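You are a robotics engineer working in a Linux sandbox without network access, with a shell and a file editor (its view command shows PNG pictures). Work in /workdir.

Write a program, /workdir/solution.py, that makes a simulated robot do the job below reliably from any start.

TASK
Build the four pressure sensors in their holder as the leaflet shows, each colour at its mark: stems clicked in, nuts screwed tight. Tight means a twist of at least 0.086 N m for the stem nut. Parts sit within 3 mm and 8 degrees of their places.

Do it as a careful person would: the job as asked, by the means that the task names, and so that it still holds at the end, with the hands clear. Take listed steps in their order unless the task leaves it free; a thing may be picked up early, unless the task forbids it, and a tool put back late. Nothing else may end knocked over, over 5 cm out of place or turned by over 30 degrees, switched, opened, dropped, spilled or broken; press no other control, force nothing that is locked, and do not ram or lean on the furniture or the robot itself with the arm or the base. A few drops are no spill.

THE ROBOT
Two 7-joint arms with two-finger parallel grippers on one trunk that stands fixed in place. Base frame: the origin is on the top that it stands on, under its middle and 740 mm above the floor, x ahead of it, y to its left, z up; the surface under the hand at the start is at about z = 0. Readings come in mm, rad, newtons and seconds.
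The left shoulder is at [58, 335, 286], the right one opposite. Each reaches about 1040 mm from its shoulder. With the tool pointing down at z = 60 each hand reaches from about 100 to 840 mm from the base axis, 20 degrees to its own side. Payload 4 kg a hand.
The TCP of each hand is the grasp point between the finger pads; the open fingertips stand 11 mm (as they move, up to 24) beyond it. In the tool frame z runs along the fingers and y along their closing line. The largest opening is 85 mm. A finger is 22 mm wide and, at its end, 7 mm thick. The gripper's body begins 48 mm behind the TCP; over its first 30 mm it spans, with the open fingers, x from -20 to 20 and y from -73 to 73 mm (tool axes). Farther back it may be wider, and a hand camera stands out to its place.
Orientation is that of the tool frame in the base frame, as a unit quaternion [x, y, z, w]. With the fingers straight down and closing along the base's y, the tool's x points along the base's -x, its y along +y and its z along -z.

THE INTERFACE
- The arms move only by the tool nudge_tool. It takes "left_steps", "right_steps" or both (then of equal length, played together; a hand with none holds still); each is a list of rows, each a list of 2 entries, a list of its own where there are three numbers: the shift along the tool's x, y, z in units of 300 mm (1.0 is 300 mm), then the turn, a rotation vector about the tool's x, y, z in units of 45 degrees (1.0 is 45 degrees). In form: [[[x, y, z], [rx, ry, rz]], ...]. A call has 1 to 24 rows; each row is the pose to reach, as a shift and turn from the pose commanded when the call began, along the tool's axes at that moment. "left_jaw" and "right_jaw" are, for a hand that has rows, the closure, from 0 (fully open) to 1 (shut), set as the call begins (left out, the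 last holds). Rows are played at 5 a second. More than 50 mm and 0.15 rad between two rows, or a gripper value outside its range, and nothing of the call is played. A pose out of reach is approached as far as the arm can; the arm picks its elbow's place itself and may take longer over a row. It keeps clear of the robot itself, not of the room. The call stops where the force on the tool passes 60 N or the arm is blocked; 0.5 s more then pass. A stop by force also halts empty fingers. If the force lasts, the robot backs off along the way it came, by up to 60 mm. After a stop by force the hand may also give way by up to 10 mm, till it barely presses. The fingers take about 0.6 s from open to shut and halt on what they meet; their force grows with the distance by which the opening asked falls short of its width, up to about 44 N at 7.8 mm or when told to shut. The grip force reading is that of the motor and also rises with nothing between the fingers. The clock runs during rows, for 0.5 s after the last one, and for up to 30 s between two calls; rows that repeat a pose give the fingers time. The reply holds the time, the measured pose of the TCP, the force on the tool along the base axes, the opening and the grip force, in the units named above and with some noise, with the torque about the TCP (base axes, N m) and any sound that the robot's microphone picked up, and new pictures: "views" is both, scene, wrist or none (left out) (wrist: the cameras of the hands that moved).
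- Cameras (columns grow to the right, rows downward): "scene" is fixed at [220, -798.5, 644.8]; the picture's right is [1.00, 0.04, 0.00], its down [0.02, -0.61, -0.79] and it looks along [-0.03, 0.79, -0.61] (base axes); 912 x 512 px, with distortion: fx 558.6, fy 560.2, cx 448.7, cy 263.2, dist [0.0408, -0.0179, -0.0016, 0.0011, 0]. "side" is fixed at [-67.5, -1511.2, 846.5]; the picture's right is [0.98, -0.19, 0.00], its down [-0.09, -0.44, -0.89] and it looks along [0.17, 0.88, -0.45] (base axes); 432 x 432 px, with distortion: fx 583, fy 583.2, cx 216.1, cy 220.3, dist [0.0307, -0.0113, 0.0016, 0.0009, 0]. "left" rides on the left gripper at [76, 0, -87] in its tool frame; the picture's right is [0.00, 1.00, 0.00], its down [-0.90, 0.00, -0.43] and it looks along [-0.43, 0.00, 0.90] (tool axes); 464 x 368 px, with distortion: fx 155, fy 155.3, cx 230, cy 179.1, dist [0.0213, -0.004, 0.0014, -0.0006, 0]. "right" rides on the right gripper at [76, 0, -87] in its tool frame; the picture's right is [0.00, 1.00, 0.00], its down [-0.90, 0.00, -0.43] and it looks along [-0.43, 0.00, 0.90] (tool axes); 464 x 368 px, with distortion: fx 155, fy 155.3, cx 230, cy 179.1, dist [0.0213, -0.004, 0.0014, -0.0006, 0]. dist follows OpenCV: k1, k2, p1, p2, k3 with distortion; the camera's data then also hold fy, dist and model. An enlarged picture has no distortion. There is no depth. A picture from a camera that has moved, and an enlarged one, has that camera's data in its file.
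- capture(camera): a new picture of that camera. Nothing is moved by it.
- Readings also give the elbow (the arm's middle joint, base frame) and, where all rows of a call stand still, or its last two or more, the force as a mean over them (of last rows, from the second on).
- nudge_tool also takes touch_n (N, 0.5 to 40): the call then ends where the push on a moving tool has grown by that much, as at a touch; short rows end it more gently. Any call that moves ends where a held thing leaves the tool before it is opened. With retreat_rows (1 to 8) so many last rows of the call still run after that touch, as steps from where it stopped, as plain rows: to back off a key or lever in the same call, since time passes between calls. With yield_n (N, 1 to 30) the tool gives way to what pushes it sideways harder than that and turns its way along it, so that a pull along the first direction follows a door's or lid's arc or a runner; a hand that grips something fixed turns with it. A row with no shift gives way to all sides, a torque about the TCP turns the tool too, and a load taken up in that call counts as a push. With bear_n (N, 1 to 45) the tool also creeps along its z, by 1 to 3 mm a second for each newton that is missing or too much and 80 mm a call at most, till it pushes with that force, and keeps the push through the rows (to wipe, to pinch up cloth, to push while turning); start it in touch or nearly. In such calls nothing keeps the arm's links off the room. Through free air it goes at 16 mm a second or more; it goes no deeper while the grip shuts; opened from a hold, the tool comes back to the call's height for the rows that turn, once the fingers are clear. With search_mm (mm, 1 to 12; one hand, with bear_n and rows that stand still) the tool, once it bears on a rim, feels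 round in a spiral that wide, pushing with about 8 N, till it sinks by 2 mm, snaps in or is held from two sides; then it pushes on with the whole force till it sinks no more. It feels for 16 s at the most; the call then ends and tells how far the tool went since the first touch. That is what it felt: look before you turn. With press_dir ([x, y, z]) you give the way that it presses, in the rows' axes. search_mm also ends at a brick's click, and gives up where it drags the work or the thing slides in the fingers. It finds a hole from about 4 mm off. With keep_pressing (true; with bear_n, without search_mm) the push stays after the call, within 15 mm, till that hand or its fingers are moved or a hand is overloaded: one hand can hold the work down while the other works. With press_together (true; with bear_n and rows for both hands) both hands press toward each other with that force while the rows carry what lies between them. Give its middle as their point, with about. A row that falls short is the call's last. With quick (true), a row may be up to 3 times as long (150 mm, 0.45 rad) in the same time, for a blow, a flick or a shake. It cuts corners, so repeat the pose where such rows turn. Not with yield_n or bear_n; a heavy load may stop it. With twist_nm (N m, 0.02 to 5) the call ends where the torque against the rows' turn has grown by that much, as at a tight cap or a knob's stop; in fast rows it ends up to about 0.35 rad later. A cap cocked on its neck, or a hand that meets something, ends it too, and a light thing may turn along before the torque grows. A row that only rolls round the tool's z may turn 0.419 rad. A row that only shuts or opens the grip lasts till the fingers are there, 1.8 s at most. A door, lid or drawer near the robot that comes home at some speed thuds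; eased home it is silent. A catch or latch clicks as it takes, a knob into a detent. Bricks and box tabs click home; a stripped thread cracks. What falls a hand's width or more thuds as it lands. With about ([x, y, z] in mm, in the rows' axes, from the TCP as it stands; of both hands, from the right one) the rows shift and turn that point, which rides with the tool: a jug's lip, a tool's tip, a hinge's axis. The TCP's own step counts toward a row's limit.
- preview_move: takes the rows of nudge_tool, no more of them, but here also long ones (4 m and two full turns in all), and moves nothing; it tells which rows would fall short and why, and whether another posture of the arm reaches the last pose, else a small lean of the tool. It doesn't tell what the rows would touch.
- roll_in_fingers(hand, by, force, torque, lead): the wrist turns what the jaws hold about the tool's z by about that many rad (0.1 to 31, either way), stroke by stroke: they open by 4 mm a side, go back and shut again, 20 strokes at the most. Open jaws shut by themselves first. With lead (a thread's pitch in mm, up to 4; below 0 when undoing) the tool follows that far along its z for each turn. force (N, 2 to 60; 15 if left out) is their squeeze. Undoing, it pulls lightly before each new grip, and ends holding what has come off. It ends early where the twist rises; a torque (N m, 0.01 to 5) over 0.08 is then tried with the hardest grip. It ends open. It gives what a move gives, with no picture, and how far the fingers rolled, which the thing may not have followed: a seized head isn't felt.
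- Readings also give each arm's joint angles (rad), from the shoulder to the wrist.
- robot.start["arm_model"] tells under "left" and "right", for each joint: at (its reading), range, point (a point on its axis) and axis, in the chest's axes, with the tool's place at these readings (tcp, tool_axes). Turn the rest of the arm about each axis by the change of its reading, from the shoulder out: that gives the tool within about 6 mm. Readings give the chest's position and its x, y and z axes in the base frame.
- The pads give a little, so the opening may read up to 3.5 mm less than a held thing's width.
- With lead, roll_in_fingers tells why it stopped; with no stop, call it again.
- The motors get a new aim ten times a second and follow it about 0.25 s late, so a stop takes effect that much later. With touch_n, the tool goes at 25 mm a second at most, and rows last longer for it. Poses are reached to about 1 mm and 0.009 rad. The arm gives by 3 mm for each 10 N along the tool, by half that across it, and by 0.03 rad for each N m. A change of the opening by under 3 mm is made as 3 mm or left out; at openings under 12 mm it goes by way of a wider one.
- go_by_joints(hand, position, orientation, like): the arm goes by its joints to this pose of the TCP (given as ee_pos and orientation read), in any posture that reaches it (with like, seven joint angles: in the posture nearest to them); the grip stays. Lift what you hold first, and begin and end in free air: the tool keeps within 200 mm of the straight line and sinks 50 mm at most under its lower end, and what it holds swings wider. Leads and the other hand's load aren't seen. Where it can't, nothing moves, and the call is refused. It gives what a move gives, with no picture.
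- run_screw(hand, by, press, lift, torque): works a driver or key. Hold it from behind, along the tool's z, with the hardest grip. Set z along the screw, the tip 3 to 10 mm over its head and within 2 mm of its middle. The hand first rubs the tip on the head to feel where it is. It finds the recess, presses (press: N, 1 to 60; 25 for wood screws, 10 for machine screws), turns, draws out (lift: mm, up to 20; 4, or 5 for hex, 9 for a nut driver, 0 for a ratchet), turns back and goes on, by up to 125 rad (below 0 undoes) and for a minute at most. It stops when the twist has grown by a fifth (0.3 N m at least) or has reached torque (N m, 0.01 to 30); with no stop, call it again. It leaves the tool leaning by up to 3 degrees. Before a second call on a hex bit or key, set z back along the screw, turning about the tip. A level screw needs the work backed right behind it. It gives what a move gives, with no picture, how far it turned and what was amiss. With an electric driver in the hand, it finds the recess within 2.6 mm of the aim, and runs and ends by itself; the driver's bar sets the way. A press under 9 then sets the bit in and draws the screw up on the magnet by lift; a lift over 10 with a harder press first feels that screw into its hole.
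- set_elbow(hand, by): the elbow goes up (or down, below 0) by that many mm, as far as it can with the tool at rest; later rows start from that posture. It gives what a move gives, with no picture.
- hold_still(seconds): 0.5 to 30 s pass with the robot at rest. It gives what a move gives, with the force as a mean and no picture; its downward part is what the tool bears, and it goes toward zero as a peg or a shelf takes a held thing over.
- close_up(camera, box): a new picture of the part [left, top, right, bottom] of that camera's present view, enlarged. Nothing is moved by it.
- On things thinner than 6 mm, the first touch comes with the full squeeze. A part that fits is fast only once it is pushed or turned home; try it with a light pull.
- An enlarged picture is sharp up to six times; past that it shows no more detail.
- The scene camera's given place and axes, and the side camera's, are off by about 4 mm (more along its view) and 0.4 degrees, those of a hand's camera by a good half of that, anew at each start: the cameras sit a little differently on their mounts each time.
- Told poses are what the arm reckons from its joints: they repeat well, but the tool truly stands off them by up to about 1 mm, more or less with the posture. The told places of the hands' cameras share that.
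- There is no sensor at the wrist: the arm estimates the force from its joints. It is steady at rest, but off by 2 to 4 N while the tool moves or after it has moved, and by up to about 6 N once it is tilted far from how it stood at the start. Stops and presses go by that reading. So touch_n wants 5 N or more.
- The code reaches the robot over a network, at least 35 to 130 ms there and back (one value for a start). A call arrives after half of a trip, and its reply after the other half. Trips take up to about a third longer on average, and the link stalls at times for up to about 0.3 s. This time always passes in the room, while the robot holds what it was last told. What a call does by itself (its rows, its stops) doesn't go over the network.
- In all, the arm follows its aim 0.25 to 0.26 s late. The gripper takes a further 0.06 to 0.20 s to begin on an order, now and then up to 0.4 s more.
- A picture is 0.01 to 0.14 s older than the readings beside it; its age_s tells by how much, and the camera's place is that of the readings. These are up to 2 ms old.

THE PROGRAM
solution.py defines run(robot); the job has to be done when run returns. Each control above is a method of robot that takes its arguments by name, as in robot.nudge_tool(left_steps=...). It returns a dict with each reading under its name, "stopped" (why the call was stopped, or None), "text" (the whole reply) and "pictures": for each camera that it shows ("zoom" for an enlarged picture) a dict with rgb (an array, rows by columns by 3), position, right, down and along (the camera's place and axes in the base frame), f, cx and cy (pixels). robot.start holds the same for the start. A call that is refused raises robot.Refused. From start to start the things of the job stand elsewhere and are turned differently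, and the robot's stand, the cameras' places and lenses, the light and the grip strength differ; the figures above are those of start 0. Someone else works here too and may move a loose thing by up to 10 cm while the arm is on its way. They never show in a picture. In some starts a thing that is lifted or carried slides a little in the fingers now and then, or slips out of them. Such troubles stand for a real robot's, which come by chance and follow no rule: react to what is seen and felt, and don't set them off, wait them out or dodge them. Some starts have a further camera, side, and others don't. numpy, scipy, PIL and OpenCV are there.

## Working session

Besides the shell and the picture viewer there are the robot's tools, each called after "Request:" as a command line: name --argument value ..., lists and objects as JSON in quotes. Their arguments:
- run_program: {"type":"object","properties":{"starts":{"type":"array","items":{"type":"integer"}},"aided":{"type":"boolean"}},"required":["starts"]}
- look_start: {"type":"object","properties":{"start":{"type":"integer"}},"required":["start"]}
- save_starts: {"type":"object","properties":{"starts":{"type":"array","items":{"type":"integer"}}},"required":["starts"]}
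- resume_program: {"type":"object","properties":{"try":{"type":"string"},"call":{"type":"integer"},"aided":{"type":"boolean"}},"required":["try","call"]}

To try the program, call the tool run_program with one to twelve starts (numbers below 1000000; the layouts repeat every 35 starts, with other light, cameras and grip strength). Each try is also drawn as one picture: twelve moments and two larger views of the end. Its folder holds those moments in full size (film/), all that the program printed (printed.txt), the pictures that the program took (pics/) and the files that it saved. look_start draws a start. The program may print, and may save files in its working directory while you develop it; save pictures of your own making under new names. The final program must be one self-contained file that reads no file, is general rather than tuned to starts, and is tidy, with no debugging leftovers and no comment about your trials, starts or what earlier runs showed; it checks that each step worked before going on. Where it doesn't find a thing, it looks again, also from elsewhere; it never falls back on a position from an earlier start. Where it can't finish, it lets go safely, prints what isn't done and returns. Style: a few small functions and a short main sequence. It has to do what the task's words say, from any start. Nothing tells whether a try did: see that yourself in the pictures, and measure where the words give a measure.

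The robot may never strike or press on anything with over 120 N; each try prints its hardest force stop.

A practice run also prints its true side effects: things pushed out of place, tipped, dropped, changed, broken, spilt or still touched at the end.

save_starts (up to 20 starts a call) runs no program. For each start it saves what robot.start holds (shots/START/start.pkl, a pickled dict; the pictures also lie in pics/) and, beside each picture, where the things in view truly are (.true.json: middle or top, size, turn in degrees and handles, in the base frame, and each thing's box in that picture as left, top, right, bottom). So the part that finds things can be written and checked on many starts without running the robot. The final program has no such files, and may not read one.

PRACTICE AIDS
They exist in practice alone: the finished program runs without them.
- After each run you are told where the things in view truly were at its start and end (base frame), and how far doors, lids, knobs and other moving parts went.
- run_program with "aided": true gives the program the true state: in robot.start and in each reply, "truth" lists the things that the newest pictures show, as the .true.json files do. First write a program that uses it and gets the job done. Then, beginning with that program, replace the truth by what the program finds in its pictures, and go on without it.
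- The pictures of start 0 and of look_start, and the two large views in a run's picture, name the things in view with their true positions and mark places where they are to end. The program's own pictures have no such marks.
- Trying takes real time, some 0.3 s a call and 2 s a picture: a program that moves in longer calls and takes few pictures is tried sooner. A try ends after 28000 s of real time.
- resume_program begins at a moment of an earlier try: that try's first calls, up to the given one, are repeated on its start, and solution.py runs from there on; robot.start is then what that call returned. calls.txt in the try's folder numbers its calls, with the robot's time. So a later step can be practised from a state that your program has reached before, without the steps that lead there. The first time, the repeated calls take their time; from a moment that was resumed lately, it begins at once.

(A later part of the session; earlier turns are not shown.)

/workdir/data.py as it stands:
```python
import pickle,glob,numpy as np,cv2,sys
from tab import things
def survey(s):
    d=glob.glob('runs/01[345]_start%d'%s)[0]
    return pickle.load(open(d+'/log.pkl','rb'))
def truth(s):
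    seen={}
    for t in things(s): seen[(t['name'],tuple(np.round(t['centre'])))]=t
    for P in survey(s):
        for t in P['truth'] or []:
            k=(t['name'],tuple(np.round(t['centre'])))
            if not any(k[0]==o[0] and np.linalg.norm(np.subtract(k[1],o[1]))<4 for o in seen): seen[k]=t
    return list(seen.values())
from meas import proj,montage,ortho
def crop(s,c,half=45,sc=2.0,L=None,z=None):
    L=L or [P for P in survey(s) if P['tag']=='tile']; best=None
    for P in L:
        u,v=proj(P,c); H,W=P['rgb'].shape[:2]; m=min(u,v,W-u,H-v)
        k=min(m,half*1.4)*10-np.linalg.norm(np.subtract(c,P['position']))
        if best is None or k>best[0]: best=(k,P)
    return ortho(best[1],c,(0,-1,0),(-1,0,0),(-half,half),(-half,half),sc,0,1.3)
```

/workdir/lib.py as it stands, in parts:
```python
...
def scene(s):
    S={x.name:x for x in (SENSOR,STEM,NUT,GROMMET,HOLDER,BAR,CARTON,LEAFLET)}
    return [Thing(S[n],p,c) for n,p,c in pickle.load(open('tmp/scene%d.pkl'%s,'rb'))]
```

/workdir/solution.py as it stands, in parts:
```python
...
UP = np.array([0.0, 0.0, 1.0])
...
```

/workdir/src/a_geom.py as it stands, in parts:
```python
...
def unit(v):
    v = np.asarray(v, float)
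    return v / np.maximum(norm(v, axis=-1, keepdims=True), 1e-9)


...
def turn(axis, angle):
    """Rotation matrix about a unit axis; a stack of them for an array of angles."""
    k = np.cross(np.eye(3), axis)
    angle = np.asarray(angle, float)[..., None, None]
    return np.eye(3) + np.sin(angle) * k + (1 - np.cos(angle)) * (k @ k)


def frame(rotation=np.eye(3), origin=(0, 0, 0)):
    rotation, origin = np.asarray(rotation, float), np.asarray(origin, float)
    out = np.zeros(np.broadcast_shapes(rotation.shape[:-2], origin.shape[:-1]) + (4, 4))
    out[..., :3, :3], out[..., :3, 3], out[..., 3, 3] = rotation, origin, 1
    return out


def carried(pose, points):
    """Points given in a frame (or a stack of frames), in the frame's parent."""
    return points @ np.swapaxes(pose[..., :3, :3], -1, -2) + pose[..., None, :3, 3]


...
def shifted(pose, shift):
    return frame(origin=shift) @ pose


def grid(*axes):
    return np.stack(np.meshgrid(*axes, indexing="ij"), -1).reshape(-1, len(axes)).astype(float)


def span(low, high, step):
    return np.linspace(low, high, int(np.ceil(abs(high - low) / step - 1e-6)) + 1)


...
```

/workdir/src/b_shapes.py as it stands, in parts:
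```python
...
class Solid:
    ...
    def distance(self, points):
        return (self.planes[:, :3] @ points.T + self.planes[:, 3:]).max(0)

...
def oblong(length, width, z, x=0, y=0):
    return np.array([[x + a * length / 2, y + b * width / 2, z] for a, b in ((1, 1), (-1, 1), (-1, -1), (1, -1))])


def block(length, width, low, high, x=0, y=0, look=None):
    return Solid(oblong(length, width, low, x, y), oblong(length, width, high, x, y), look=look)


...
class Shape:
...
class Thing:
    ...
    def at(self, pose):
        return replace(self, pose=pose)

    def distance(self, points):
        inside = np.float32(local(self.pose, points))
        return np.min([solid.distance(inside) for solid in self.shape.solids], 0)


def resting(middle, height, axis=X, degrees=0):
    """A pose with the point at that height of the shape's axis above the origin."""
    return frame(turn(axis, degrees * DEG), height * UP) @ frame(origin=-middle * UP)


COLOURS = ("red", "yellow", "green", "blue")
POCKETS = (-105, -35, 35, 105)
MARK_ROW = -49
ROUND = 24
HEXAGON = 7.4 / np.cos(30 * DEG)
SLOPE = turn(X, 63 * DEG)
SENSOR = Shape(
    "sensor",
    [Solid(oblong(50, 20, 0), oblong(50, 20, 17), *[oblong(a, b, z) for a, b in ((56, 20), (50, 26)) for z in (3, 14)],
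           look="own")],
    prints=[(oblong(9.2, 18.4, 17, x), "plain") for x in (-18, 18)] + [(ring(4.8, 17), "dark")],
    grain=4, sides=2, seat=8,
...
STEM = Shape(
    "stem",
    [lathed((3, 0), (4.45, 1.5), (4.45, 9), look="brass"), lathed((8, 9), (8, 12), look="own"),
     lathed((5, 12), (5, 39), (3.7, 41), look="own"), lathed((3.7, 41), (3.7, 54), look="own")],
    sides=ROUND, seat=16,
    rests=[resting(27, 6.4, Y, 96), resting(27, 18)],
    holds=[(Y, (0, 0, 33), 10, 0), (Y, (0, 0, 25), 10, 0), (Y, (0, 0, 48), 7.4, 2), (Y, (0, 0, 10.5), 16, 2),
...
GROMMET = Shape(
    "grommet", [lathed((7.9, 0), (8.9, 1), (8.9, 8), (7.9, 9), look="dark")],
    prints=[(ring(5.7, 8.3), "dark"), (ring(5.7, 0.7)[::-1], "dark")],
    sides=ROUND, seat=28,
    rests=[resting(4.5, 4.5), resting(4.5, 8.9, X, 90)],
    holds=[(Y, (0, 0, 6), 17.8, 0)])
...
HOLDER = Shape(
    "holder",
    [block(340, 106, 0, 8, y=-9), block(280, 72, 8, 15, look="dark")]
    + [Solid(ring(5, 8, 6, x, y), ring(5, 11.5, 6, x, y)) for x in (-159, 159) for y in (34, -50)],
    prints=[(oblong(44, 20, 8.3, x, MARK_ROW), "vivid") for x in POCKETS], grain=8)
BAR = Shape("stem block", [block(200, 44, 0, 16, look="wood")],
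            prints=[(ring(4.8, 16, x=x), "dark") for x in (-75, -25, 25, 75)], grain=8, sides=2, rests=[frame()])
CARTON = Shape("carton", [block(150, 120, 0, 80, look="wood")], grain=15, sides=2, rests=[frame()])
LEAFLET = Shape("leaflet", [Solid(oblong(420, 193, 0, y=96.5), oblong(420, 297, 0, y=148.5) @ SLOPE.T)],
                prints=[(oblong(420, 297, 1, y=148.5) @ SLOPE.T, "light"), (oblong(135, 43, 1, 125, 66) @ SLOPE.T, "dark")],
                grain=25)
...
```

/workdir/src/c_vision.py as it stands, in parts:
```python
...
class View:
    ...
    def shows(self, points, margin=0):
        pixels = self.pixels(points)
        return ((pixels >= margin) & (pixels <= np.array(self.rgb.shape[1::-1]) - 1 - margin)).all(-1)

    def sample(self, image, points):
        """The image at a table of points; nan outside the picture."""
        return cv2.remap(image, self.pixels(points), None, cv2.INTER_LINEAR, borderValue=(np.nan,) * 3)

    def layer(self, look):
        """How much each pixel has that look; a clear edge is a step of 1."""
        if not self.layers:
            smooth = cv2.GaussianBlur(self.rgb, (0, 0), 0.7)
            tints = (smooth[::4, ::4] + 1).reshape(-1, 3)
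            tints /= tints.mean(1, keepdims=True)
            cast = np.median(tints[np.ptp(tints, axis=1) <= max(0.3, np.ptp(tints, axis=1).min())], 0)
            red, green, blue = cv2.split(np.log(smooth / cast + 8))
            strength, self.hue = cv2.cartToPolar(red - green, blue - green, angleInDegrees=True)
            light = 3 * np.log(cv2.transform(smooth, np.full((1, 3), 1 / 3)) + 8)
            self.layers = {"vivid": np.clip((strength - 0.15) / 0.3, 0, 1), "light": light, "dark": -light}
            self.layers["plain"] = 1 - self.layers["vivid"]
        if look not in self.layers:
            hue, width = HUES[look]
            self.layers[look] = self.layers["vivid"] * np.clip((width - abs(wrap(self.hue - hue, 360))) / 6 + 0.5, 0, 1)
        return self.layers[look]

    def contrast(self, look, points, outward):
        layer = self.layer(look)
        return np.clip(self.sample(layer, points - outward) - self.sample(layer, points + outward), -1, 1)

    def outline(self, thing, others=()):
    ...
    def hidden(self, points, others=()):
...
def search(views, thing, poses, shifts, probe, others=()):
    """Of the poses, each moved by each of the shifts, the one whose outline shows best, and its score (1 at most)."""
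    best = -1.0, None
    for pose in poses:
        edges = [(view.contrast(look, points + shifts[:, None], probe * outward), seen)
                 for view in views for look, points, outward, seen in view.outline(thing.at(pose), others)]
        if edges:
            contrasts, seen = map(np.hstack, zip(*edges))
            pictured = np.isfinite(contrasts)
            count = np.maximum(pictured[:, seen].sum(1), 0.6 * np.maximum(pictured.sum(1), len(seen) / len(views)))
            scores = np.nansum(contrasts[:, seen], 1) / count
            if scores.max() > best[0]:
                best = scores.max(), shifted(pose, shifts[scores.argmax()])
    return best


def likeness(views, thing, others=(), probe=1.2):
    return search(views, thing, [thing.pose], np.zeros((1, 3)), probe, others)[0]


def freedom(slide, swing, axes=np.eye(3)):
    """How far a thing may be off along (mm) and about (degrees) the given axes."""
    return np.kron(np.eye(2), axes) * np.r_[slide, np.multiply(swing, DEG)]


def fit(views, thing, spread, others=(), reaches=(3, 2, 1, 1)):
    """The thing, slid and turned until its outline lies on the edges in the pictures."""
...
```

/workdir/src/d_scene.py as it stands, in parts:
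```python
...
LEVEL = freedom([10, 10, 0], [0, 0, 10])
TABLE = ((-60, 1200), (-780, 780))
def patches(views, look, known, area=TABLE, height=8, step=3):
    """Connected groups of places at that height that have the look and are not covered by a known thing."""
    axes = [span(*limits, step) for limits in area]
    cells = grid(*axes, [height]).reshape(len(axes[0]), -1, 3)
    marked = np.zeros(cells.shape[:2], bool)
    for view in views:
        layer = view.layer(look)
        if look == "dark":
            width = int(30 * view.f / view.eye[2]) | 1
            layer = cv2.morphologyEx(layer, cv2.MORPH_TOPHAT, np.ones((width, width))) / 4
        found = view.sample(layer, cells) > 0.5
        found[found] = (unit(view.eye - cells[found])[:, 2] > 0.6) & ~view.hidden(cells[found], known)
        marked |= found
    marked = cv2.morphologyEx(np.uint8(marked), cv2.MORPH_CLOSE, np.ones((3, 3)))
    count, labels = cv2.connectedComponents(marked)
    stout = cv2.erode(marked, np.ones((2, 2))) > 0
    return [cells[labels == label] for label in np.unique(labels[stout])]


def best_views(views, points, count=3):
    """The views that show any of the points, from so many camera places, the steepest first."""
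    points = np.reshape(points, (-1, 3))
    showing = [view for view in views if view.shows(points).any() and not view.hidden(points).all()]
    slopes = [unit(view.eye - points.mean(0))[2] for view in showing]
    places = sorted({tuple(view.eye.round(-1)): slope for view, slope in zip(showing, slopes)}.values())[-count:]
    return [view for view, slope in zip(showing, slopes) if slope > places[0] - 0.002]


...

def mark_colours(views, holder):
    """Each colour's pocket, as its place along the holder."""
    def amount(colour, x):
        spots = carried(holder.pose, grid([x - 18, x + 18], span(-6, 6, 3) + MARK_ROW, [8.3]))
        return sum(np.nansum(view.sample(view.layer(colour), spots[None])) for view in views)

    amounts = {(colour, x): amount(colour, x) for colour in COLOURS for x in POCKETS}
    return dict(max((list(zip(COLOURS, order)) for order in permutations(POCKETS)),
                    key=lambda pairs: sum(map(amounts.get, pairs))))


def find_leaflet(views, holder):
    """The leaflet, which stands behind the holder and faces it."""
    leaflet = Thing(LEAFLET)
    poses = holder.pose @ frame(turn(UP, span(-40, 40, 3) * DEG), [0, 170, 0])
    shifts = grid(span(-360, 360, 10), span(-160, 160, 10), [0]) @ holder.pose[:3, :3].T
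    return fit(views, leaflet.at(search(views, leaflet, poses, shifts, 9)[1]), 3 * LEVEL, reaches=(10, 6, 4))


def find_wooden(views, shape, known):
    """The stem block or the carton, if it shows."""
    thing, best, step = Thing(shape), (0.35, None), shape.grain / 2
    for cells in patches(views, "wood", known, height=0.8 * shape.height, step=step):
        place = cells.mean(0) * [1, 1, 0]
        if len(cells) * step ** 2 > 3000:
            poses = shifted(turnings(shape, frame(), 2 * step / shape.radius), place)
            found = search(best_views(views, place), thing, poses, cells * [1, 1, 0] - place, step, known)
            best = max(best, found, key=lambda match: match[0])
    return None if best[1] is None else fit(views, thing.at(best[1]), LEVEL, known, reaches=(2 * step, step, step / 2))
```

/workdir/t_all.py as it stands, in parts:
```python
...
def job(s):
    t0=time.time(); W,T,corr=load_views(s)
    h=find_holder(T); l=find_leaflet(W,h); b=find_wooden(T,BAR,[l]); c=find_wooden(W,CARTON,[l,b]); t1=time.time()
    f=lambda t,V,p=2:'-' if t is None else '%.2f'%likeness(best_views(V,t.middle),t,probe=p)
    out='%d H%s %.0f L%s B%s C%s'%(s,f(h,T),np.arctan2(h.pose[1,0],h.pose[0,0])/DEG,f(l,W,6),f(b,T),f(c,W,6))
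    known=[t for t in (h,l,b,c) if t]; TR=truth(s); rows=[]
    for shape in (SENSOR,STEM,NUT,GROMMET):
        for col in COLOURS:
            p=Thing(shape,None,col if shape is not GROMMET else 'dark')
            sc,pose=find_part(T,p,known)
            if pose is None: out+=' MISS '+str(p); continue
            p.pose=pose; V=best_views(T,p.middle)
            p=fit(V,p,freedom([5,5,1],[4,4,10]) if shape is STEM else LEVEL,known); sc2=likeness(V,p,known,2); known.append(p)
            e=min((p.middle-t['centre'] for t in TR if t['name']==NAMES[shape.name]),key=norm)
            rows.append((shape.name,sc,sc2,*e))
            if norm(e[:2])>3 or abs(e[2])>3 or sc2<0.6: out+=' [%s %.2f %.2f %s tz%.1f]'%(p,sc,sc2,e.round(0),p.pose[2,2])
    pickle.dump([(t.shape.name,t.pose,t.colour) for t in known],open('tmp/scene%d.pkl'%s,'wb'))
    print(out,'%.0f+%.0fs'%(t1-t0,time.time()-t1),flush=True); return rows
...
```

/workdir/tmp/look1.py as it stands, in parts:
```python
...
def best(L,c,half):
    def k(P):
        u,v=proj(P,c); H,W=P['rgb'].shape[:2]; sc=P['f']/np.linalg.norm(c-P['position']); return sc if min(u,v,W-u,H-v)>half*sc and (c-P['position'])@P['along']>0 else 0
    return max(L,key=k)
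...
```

View /workdir/tmp/m1.png

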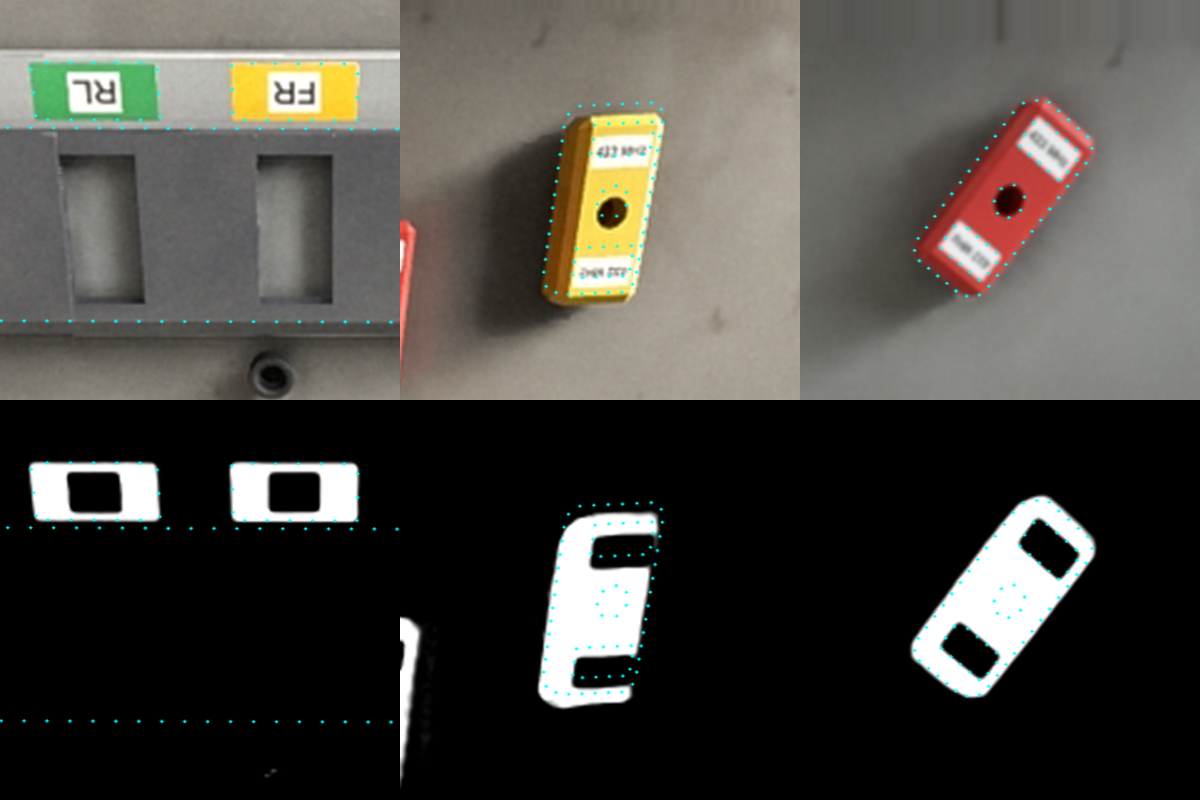

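```bash
cd /workdir && python3 - <<'EOF'
s=open('src/b_shapes.py').read()
s=s.replace('''[block(340, 106, 0, 8, y=-9), block(280, 72, 8, 15, look="dark")]''','''[block(340, 106, 0, 8, y=-9), block(280, 72, 8, 15)]''')
s=s.replace('''prints=[(oblong(44, 20, 8.3, x, MARK_ROW), "vivid") for x in POCKETS], grain=8)''','''prints=[(oblong(44, 20, 8.3, x, MARK_ROW), "vivid") for x in POCKETS], grain=4)
POCKET_RIMS = replace(HOLDER, prints=HOLDER.prints + [(oblong(27.2, 57, 15, x), "any") for x in POCKETS], grain=8)''')
s=s.replace("rests=[resting(27, 6.4, Y, 96), resting(27, 18)],","rests=[resting(27, 6.4, Y, 96)],")
s=s.replace("for x in (-75, -25, 25, 75)]","for x in BAR_HOLES]").replace("MARK_ROW = -49\n","MARK_ROW = -49\nBAR_HOLES = (-75, -25, 25, 75)\n")
open('src/b_shapes.py','w').write(s)
s=open('src/c_vision.py').read()
s=s.replace('''    def contrast(self, look, points, outward):
''','''    def contrast(self, look, points, outward):
        if look == "any":
            return abs(self.contrast("light", points, outward))
''')
open('src/c_vision.py','w').write(s)
s=open('src/d_scene.py').read()
a=s.index("def best_views"); b=s.index("def mark_colours")
s=s[:a]+'''def best_views(views, points):
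    """The views that show any of the points from the camera place that looks on them most steeply."""
    points = np.reshape(points, (-1, 3))
    showing = [view for view in views if view.shows(points).any()]

    def merit(view):
        alike = [other for other in showing if norm(other.eye - view.eye) < 5]
        shown = np.any([other.shows(points, 12) for other in alike], 0) & ~view.hidden(points)
        return unit(view.eye - points.mean(0))[2] + shown.mean(), alike

    return max(map(merit, showing), key=lambda pair: pair[0], default=(0, []))[1]


def support(things, places):
    """The height of the holder, block or sensor that is well under each place."""
    heights = np.arange(0.5, 26)
    columns = (places[:, None] * [1, 1, 0] + grid([-3, 3], [-3, 3], heights)).reshape(-1, 3)
    filled = np.zeros(len(columns), bool)
    for thing in things:
        if thing.shape in (HOLDER, BAR, SENSOR):
            filled |= thing.distance(columns) < 0
    return (filled.reshape(len(places), 4, -1) * (heights + 0.5)).max(2).min(1)


def turnings(shape, rest, step):
    period = 2 * np.pi / (shape.sides if abs(rest[2, 2]) > 0.99 else 1)
    return frame(turn(UP, span(0, period, step)[:-1])) @ rest


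def sockets(things):
    """The poses in which a stem can stand."""
    holes = {BAR: [(x, 0, 7) for x in BAR_HOLES], SENSOR: [(0, 0, 8)]}
    return [thing.pose @ frame(origin=hole) for thing in things for hole in holes.get(thing.shape, [])]


def match_patch(views, part, rest, cells, others):
    """The score and pose of the part, resting in that way, that best explains a patch."""
    size = np.ptp(carried(rest, part.shape.corners)[:, :2], axis=0).max()
    views, place = best_views(views, cells), cells.mean(0) * [1, 1, 0]
    near = [other for other in others if other.distance(place[None])[0] < 60 + other.shape.height]
    matches = [search(views, part, [pose], grid(*[span(-6, 6, 2)] * 2, [0]), 3, near) for pose in sockets(near)
               if part.shape is STEM and norm(pose[:2, 3] - place[:2]) < 35]
    if views and norm(np.ptp(cells, axis=0)) > 0.45 * size:
        floor, rays = support(near, cells), views[0].eye - cells
        rise = floor + carried(rest, part.shape.middle)[0, 2] - cells[:, 2]
        spots = np.c_[(cells + rays * (rise / rays[:, 2])[:, None])[:, :2], floor]
        place[2] = floor.max()
        matches.append(search(views, part, shifted(turnings(part.shape, rest, 9 / size), place), spots - place, 3, near))
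    return best_of(matches)


def best_of(matches, least=0.0):
    return max([(least, None), *matches], key=lambda match: match[0])


def find_part(views, part, others, area=TABLE):
    """The score and pose of the best match of a part within an area."""
    alike = [other for other in others if other.shape is not HOLDER
             and (part.colour in (other.colour, "dark") or other.shape in (LEAFLET, CARTON))]
    groups, matches = [cells for cells in patches(views, part.colour, alike, area) if len(cells) < 600], []
    for rest in part.shape.rests:
        if best_of(matches)[0] < 0.75:
            matches += [match_patch(views, part, rest, cells, others) for cells in groups]
    return best_of(matches)


def find_holder(views):
    """The holder, by its row of four marks."""
    marks = [cells.mean(0) for colour in COLOURS for cells in patches(views, colour, []) if 30 < len(cells) < 400]
    matches = []
    for first, last in permutations(marks, 2):
        place, yaw = (first + last) / 2, np.arctan2(*(last - first)[1::-1])
        if abs(norm(last - first) - np.ptp(POCKETS)) < 25 and min(norm(mark - place) for mark in marks) < 45:
            poses = frame(turn(UP, yaw + span(-6, 6, 1.5) * DEG), place) @ frame(origin=[0, -MARK_ROW, -8])
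            shifts = grid(*[span(-14, 14, 2)] * 2, [0])
            matches.append(search(best_views(views, [first, place, last]), Thing(POCKET_RIMS), poses, shifts, 2))
    pose = best_of(matches, 0.4)[1]
    return None if pose is None else fit(best_views(views, pose[:3, 3]), Thing(HOLDER, pose), LEVEL)


'''+s[b:]
a=s.index("def find_wooden")
s=s[:a]+'''def find_wooden(views, shape, known):
    """The stem block or the carton, if it shows."""
    matches, step = [], shape.grain / 2
    for cells in patches(views, "wood", known, height=shape.height, step=step):
        place = cells.mean(0) * [1, 1, 0]
        if len(cells) * step ** 2 > 3000:
            poses, shifts = shifted(turnings(shape, frame(), 2 * step / shape.radius), place), cells * [1, 1, 0] - place
            matches.append(search(best_views(views, cells), Thing(shape), poses, shifts, step, known))
    pose = best_of(matches, 0.4)[1]
    return None if pose is None else fit(best_views(views, carried(pose, shape.corners)), Thing(shape, pose), LEVEL,
                                         known, reaches=(2 * step, step, step / 2))
'''
open('src/d_scene.py','w').write(s)
s=open('t_all.py').read()
s=s.replace("likeness(best_views(V,t.middle),t,probe=p)","likeness(V if p>2 else best_views(V,carried(t.pose,t.shape.corners)),t,probe=p)").replace("freedom([5,5,1],[4,4,10]) if shape is STEM else LEVEL","LEVEL").replace("norm(e[:2])>3 or abs(e[2])>3 or sc2<0.6","norm(e[:2])>5 or abs(e[2])>4 or sc<0.7")
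open('t_all.py','w').write(s)
EOF
time python3 t_all.py "range(35)"
```

```text
1 H0.97 -90 L0.71 B0.98 C- 4+7s
0 H0.95 -90 L0.94 B0.94 C- [green stem 0.86 0.84 [-0. -1. -5.] tz-0.1] [blue nut 0.95 0.67 [323. -36.  -0.] tz1.0] 4+10s
3 H0.95 -90 L0.76 B0.99 C- [green stem 0.90 0.93 [ 2.  0. -5.] tz-0.1] 4+9s
2 H0.97 0 L0.92 B0.93 C- 8+10s
5 H0.95 -90 L0.82 B0.93 C- 3+7s
4 H0.92 -90 L0.79 B0.91 C- [yellow stem 0.69 0.74 [ 1. -0.  0.] tz-0.1] [green stem 0.51 0.43 [1. 1. 0.] tz-0.1] [dark grommet 0.95 0.67 [-43. -91.  -0.] tz1.0] [dark grommet 0.95 0.49 [-42. -91.  -0.] tz1.0] [dark grommet 0.95 0.45 [-42. -91.  -0.] tz1.0] [dark grommet 0.95 0.45 [-42. -91.  -0.] tz1.0] 3+9s
7 H0.99 -90 L0.84 B0.98 C- 4+6s
6 H0.96 -90 L0.98 B0.95 C0.25 4+9s
8 H0.98 -90 L0.88 B0.96 C- [yellow nut 0.90 0.62 [ 63. 218.   8.] tz1.0] 4+8s
9 H0.94 -90 L0.88 B0.97 C- [yellow stem 0.68 0.77 [-0.  1.  0.] tz-0.1] [green stem 0.72 0.68 [ 3.  3. -7.] tz-0.1] 4+7s
10 H0.94 -90 L0.82 B0.91 C- [yellow sensor 0.70 0.78 [-1. -0. -0.] tz1.0] [red nut 0.91 0.67 [209. 245.   8.] tz1.0] 3+7s
11 H0.97 -90 L0.78 B0.96 C- 3+7s
12 H0.94 -90 L0.79 B0.93 C- [green stem 0.76 0.88 [-3. -5.  0.] tz-0.1] [yellow nut 0.77 0.67 [ 25. 125.   8.] tz1.0] 3+7s
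13 H0.91 -90 L0.83 B0.94 C- [yellow stem 0.69 0.81 [-1.  1.  0.] tz-0.1] 3+7s
14 H0.96 -90 L0.84 B0.81 C- [yellow nut 0.90 0.61 [154. 178.   8.] tz1.0] 3+8s
15 H0.98 -90 L0.79 B0.90 C- [yellow sensor 0.87 0.65 [-1.  2. 19.] tz0.0] 3+7s
17 H0.98 -90 L0.81 B0.96 C- [yellow nut 0.81 0.55 [-119.  170.    5.] tz-0.1] [dark grommet 0.95 0.93 [ -73. -165.   -0.] tz1.0] [dark grommet 0.95 1.00 [ -73. -164.   -0.] tz1.0] [dark grommet 0.95 1.00 [ -73. -164.   -0.] tz1.0] [dark grommet 0.95 1.00 [ -73. -164.   -0.] tz1.0] 2+7s
16 H0.97 -90 L0.88 B0.96 C- [yellow nut 0.84 0.65 [ 76. 127.   8.] tz1.0] 4+8s
18 H0.98 -90 L0.84 B0.99 C- 4+6s
19 H0.99 -90 L1.00 B0.99 C- 4+8s
20 H0.96 -90 L0.94 B0.96 C- 3+7s
21 H0.99 -90 L0.76 B0.94 C- [yellow sensor 0.80 0.82 [  93. -108.   12.] tz0.0] [red stem 0.69 0.60 [-1. -1.  0.] tz-0.1] 3+6s
22 H0.96 -90 L0.84 B0.97 C- [green sensor 0.64 0.56 [ -4. -20.  -1.] tz-1.0] 3+7s
23 H0.92 -90 L0.93 B0.88 C- 3+8s
24 H0.96 -90 L0.81 B0.94 C- [yellow sensor 0.54 0.63 [ -24. -173.   12.] tz0.0] [green stem 0.67 0.61 [ 2.  2. -5.] tz-0.1] 3+6s
25 H0.99 -90 L0.99 B0.90 C- [dark grommet 0.97 0.76 [ 236. -285.   -0.] tz1.0] 5+7s
26 H0.96 -90 L0.94 B0.84 C- [yellow nut 0.93 0.65 [175. 124.   8.] tz1.0] 3+8s
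27 H0.96 -90 L0.77 B0.99 C- [yellow sensor 0.74 0.70 [-2.  7. 19.] tz0.0] [yellow nut 0.90 0.67 [ 52. 157.   8.] tz1.0] 3+7s
28 H0.97 0 L0.95 B0.91 C- [yellow nut 0.88 0.62 [-61. 214.   8.] tz1.0] 6+11s
29 H0.98 -90 L0.79 B0.96 C- 5+8s
30 H1.00 -90 L0.93 B0.98 C0.16 4+8s
31 H0.99 -90 L0.97 B0.99 C- [yellow stem 0.69 0.58 [-0. -1.  0.] tz-0.1] [blue stem 0.90 0.68 [168. -10.   0.] tz-0.1] 4+9s
32 H0.98 -90 L0.81 B0.91 C- [blue sensor 0.70 0.64 [ 2. -4.  4.] tz0.0] 3+9s
34 H0.98 -90 L0.84 B0.88 C- 3+7s
33 H0.98 0 L0.77 B0.87 C- 7+10s
sensor 135 min [0.7  0.49] mean [ 0.85  0.89  0.24 -0.09 -0.33] std [0.07 0.1  1.   1.   0.85]
stem 139 min [0.51 0.43] mean [0.87 0.86 0.14 0.17 0.15] std [0.09 0.11 1.06 1.04 1.04]
grommet 131 min [0.92 0.51] mean [ 0.99  0.86 -0.37  0.25 -0.5 ] std [0.02 0.13 0.84 0.72 0.  ]
nut 130 min [0.78 0.67] mean [ 0.94  0.91 -0.12 -0.12 -0.5 ] std [0.04 0.06 1.06 0.89 0.  ]
real	3m23.518s
user	5m46.374s
sys	0m14.867s
```

```bash
cd /workdir && python3 - <<'EOF'
s=open('src/b_shapes.py').read()
s=s.replace('''BAR = Shape(''','''MARK = Shape("mark", [block(44, 20, 0, 1)])
BAR = Shape(''')
open('src/b_shapes.py','w').write(s)
s=open('src/c_vision.py').read()
s=s.replace('''            red, green, blue = cv2.split(np.log(smooth / cast + 8))
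''','''            burnt = np.clip((smooth[..., 1:2] - 225) / 25, 0, 1)
            red, green, blue = cv2.split(np.log(smooth / (cast + burnt * (1 - cast)) + 8))
''')
a=s.index("            pictured = np.isfinite"); b=s.index("            if scores.max() > best[0]")
s=s[:a]+'''            pictured = np.isfinite(contrasts)
            count = 0.65 * pictured[:, seen].sum(1) + 0.35 * np.maximum(pictured.sum(1), len(seen) / len(views))
            scores = np.nansum(contrasts[:, seen], 1) / count
'''+s[b:]
open('src/c_vision.py','w').write(s)
s=open('src/d_scene.py').read()
s=s.replace('''    marked = cv2.morphologyEx(np.uint8''','''    for thing in known:
        marked[marked] = thing.distance(cells[marked]) > 4
    marked = cv2.morphologyEx(np.uint8''')
s=s.replace('''spots - place, 3, near))
    return best_of(matches)
''','''spots - place, 3, near))
    score, pose = best_of(matches, 0.3)
    if pose is None:
        return 0.0, None
    part = fit(views, part.at(pose), LEVEL, near, reaches=(3, 2))
    return (score + likeness(views, part, near, 1.5)) / 2 - 0.1 * (rest is not part.shape.rests[0]), part.pose
''')
s=s.replace('''    alike = [other for other in others if other.shape is not HOLDER
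             and (part.colour in (other.colour, "dark") or other.shape in (LEAFLET, CARTON))]
''','''    alike = [other for other in others if other.shape in (LEAFLET, CARTON)
             or (other.shape not in (HOLDER, MARK) if part.shape is GROMMET else other.colour == part.colour)]
''').replace("best_of(matches)[0] < 0.75","best_of(matches)[0] < 0.7")
a=s.index("def mark_colours"); b=s.index("def find_leaflet")
s=s[:a]+'''def find_marks(views, holder):
    """The holder's marks, each with its colour."""
    def amount(colour, x):
        spots = carried(holder.pose, grid([x - 16, x + 16], span(-6, 6, 3) + MARK_ROW, [8.3]))
        return sum(np.nansum(view.sample(view.layer(colour), spots[None])) for view in views)

    amounts = {(colour, x): amount(colour, x) for colour in COLOURS for x in POCKETS}
    order = max(permutations(COLOURS), key=lambda colours: sum(map(amounts.get, zip(colours, POCKETS))))
    return [Thing(MARK, holder.pose @ frame(origin=(x, MARK_ROW, 7.3)), colour) for colour, x in zip(order, POCKETS)]


'''+s[b:]
open('src/d_scene.py','w').write(s)
s=open('t_all.py').read()
s=s.replace("if t]; TR","if t]+find_marks(T,h); TR").replace("sc<0.7","sc<0.62")
open('t_all.py','w').write(s)
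s=open('lib.py').read().replace("CARTON,LEAFLET)}","CARTON,LEAFLET,MARK)}")
open('lib.py','w').write(s)
EOF
time python3 t_all.py "[0,4,8,9,10,12,15,17,21,22,24,25,27,31,32,26]"
```

```text
4 H0.93 -90 L0.72 B0.91 C- [red stem 0.58 0.50 [1. 0. 0.] tz-0.1] [green stem 0.41 0.39 [1. 1. 0.] tz-0.1] [dark grommet 0.80 0.80 [  7. -13.  -0.] tz1.0] 4+7s
0 H0.95 -90 L0.78 B0.94 C- [green stem 0.81 0.80 [-0. -1. -5.] tz-0.1] [dark grommet 0.77 0.57 [  71. -122.   -0.] tz1.0] 6+7s
8 H0.98 -90 L0.76 B0.96 C- 5+6s
9 H0.94 -90 L0.76 B0.97 C- [green stem 0.65 0.63 [ 3.  3. -7.] tz-0.1] 4+6s
10 H0.94 -90 L0.73 B0.91 C- 3+5s
12 H0.94 -90 L0.72 B0.93 C- 3+6s
15 H0.98 -90 L0.72 B0.90 C- [dark grommet 0.84 0.80 [  5. -11.  -0.] tz1.0] 2+6s
17 H0.98 -90 L0.72 B0.96 C- 3+6s
21 H0.99 -90 L0.70 B0.94 C- 4+7s
22 H0.96 -90 L0.74 B0.97 C- [green sensor 0.46 -1.00 [ -4. -20.  -0.] tz1.0] 3+6s
24 H0.96 -90 L0.71 B0.94 C- [green stem 0.60 0.56 [ 2.  2. -5.] tz-0.1] [dark grommet 0.77 0.70 [60. 42. -0.] tz1.0] 3+7s
25 H0.99 -90 L0.83 B0.90 C- 5+6s
27 H0.96 -90 L0.71 B0.99 C- [yellow nut 0.60 0.49 [ 2.  5. -0.] tz1.0] 3+6s
31 H0.99 -90 L0.85 B0.99 C- [yellow stem 0.58 0.58 [-0. -1.  0.] tz-0.1] 4+7s
32 H0.98 -90 L0.73 B0.91 C- [dark grommet 0.77 0.77 [  8. -13.  -0.] tz1.0] 3+7s
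26 H0.96 -90 L0.77 B0.84 C- 4+6s
sensor 63 min [0.62 0.61] mean [ 0.85  0.9   0.14 -0.23 -0.5 ] std [0.07 0.08 1.05 0.66 0.  ]
stem 64 min [0.41 0.39] mean [0.81 0.83 0.37 0.1  0.02] std [0.11 0.13 0.96 0.88 1.29]
grommet 59 min [0.77 0.66] mean [ 0.9   0.85 -0.07  0.17 -0.5 ] std [0.07 0.1  1.08 0.7  0.  ]
nut 64 min [0.6  0.49] mean [ 0.9   0.9  -0.03 -0.09 -0.5 ] std [0.07 0.08 0.86 1.01 0.  ]
real	1m21.197s
user	2m10.591s
sys	0m10.396s
```

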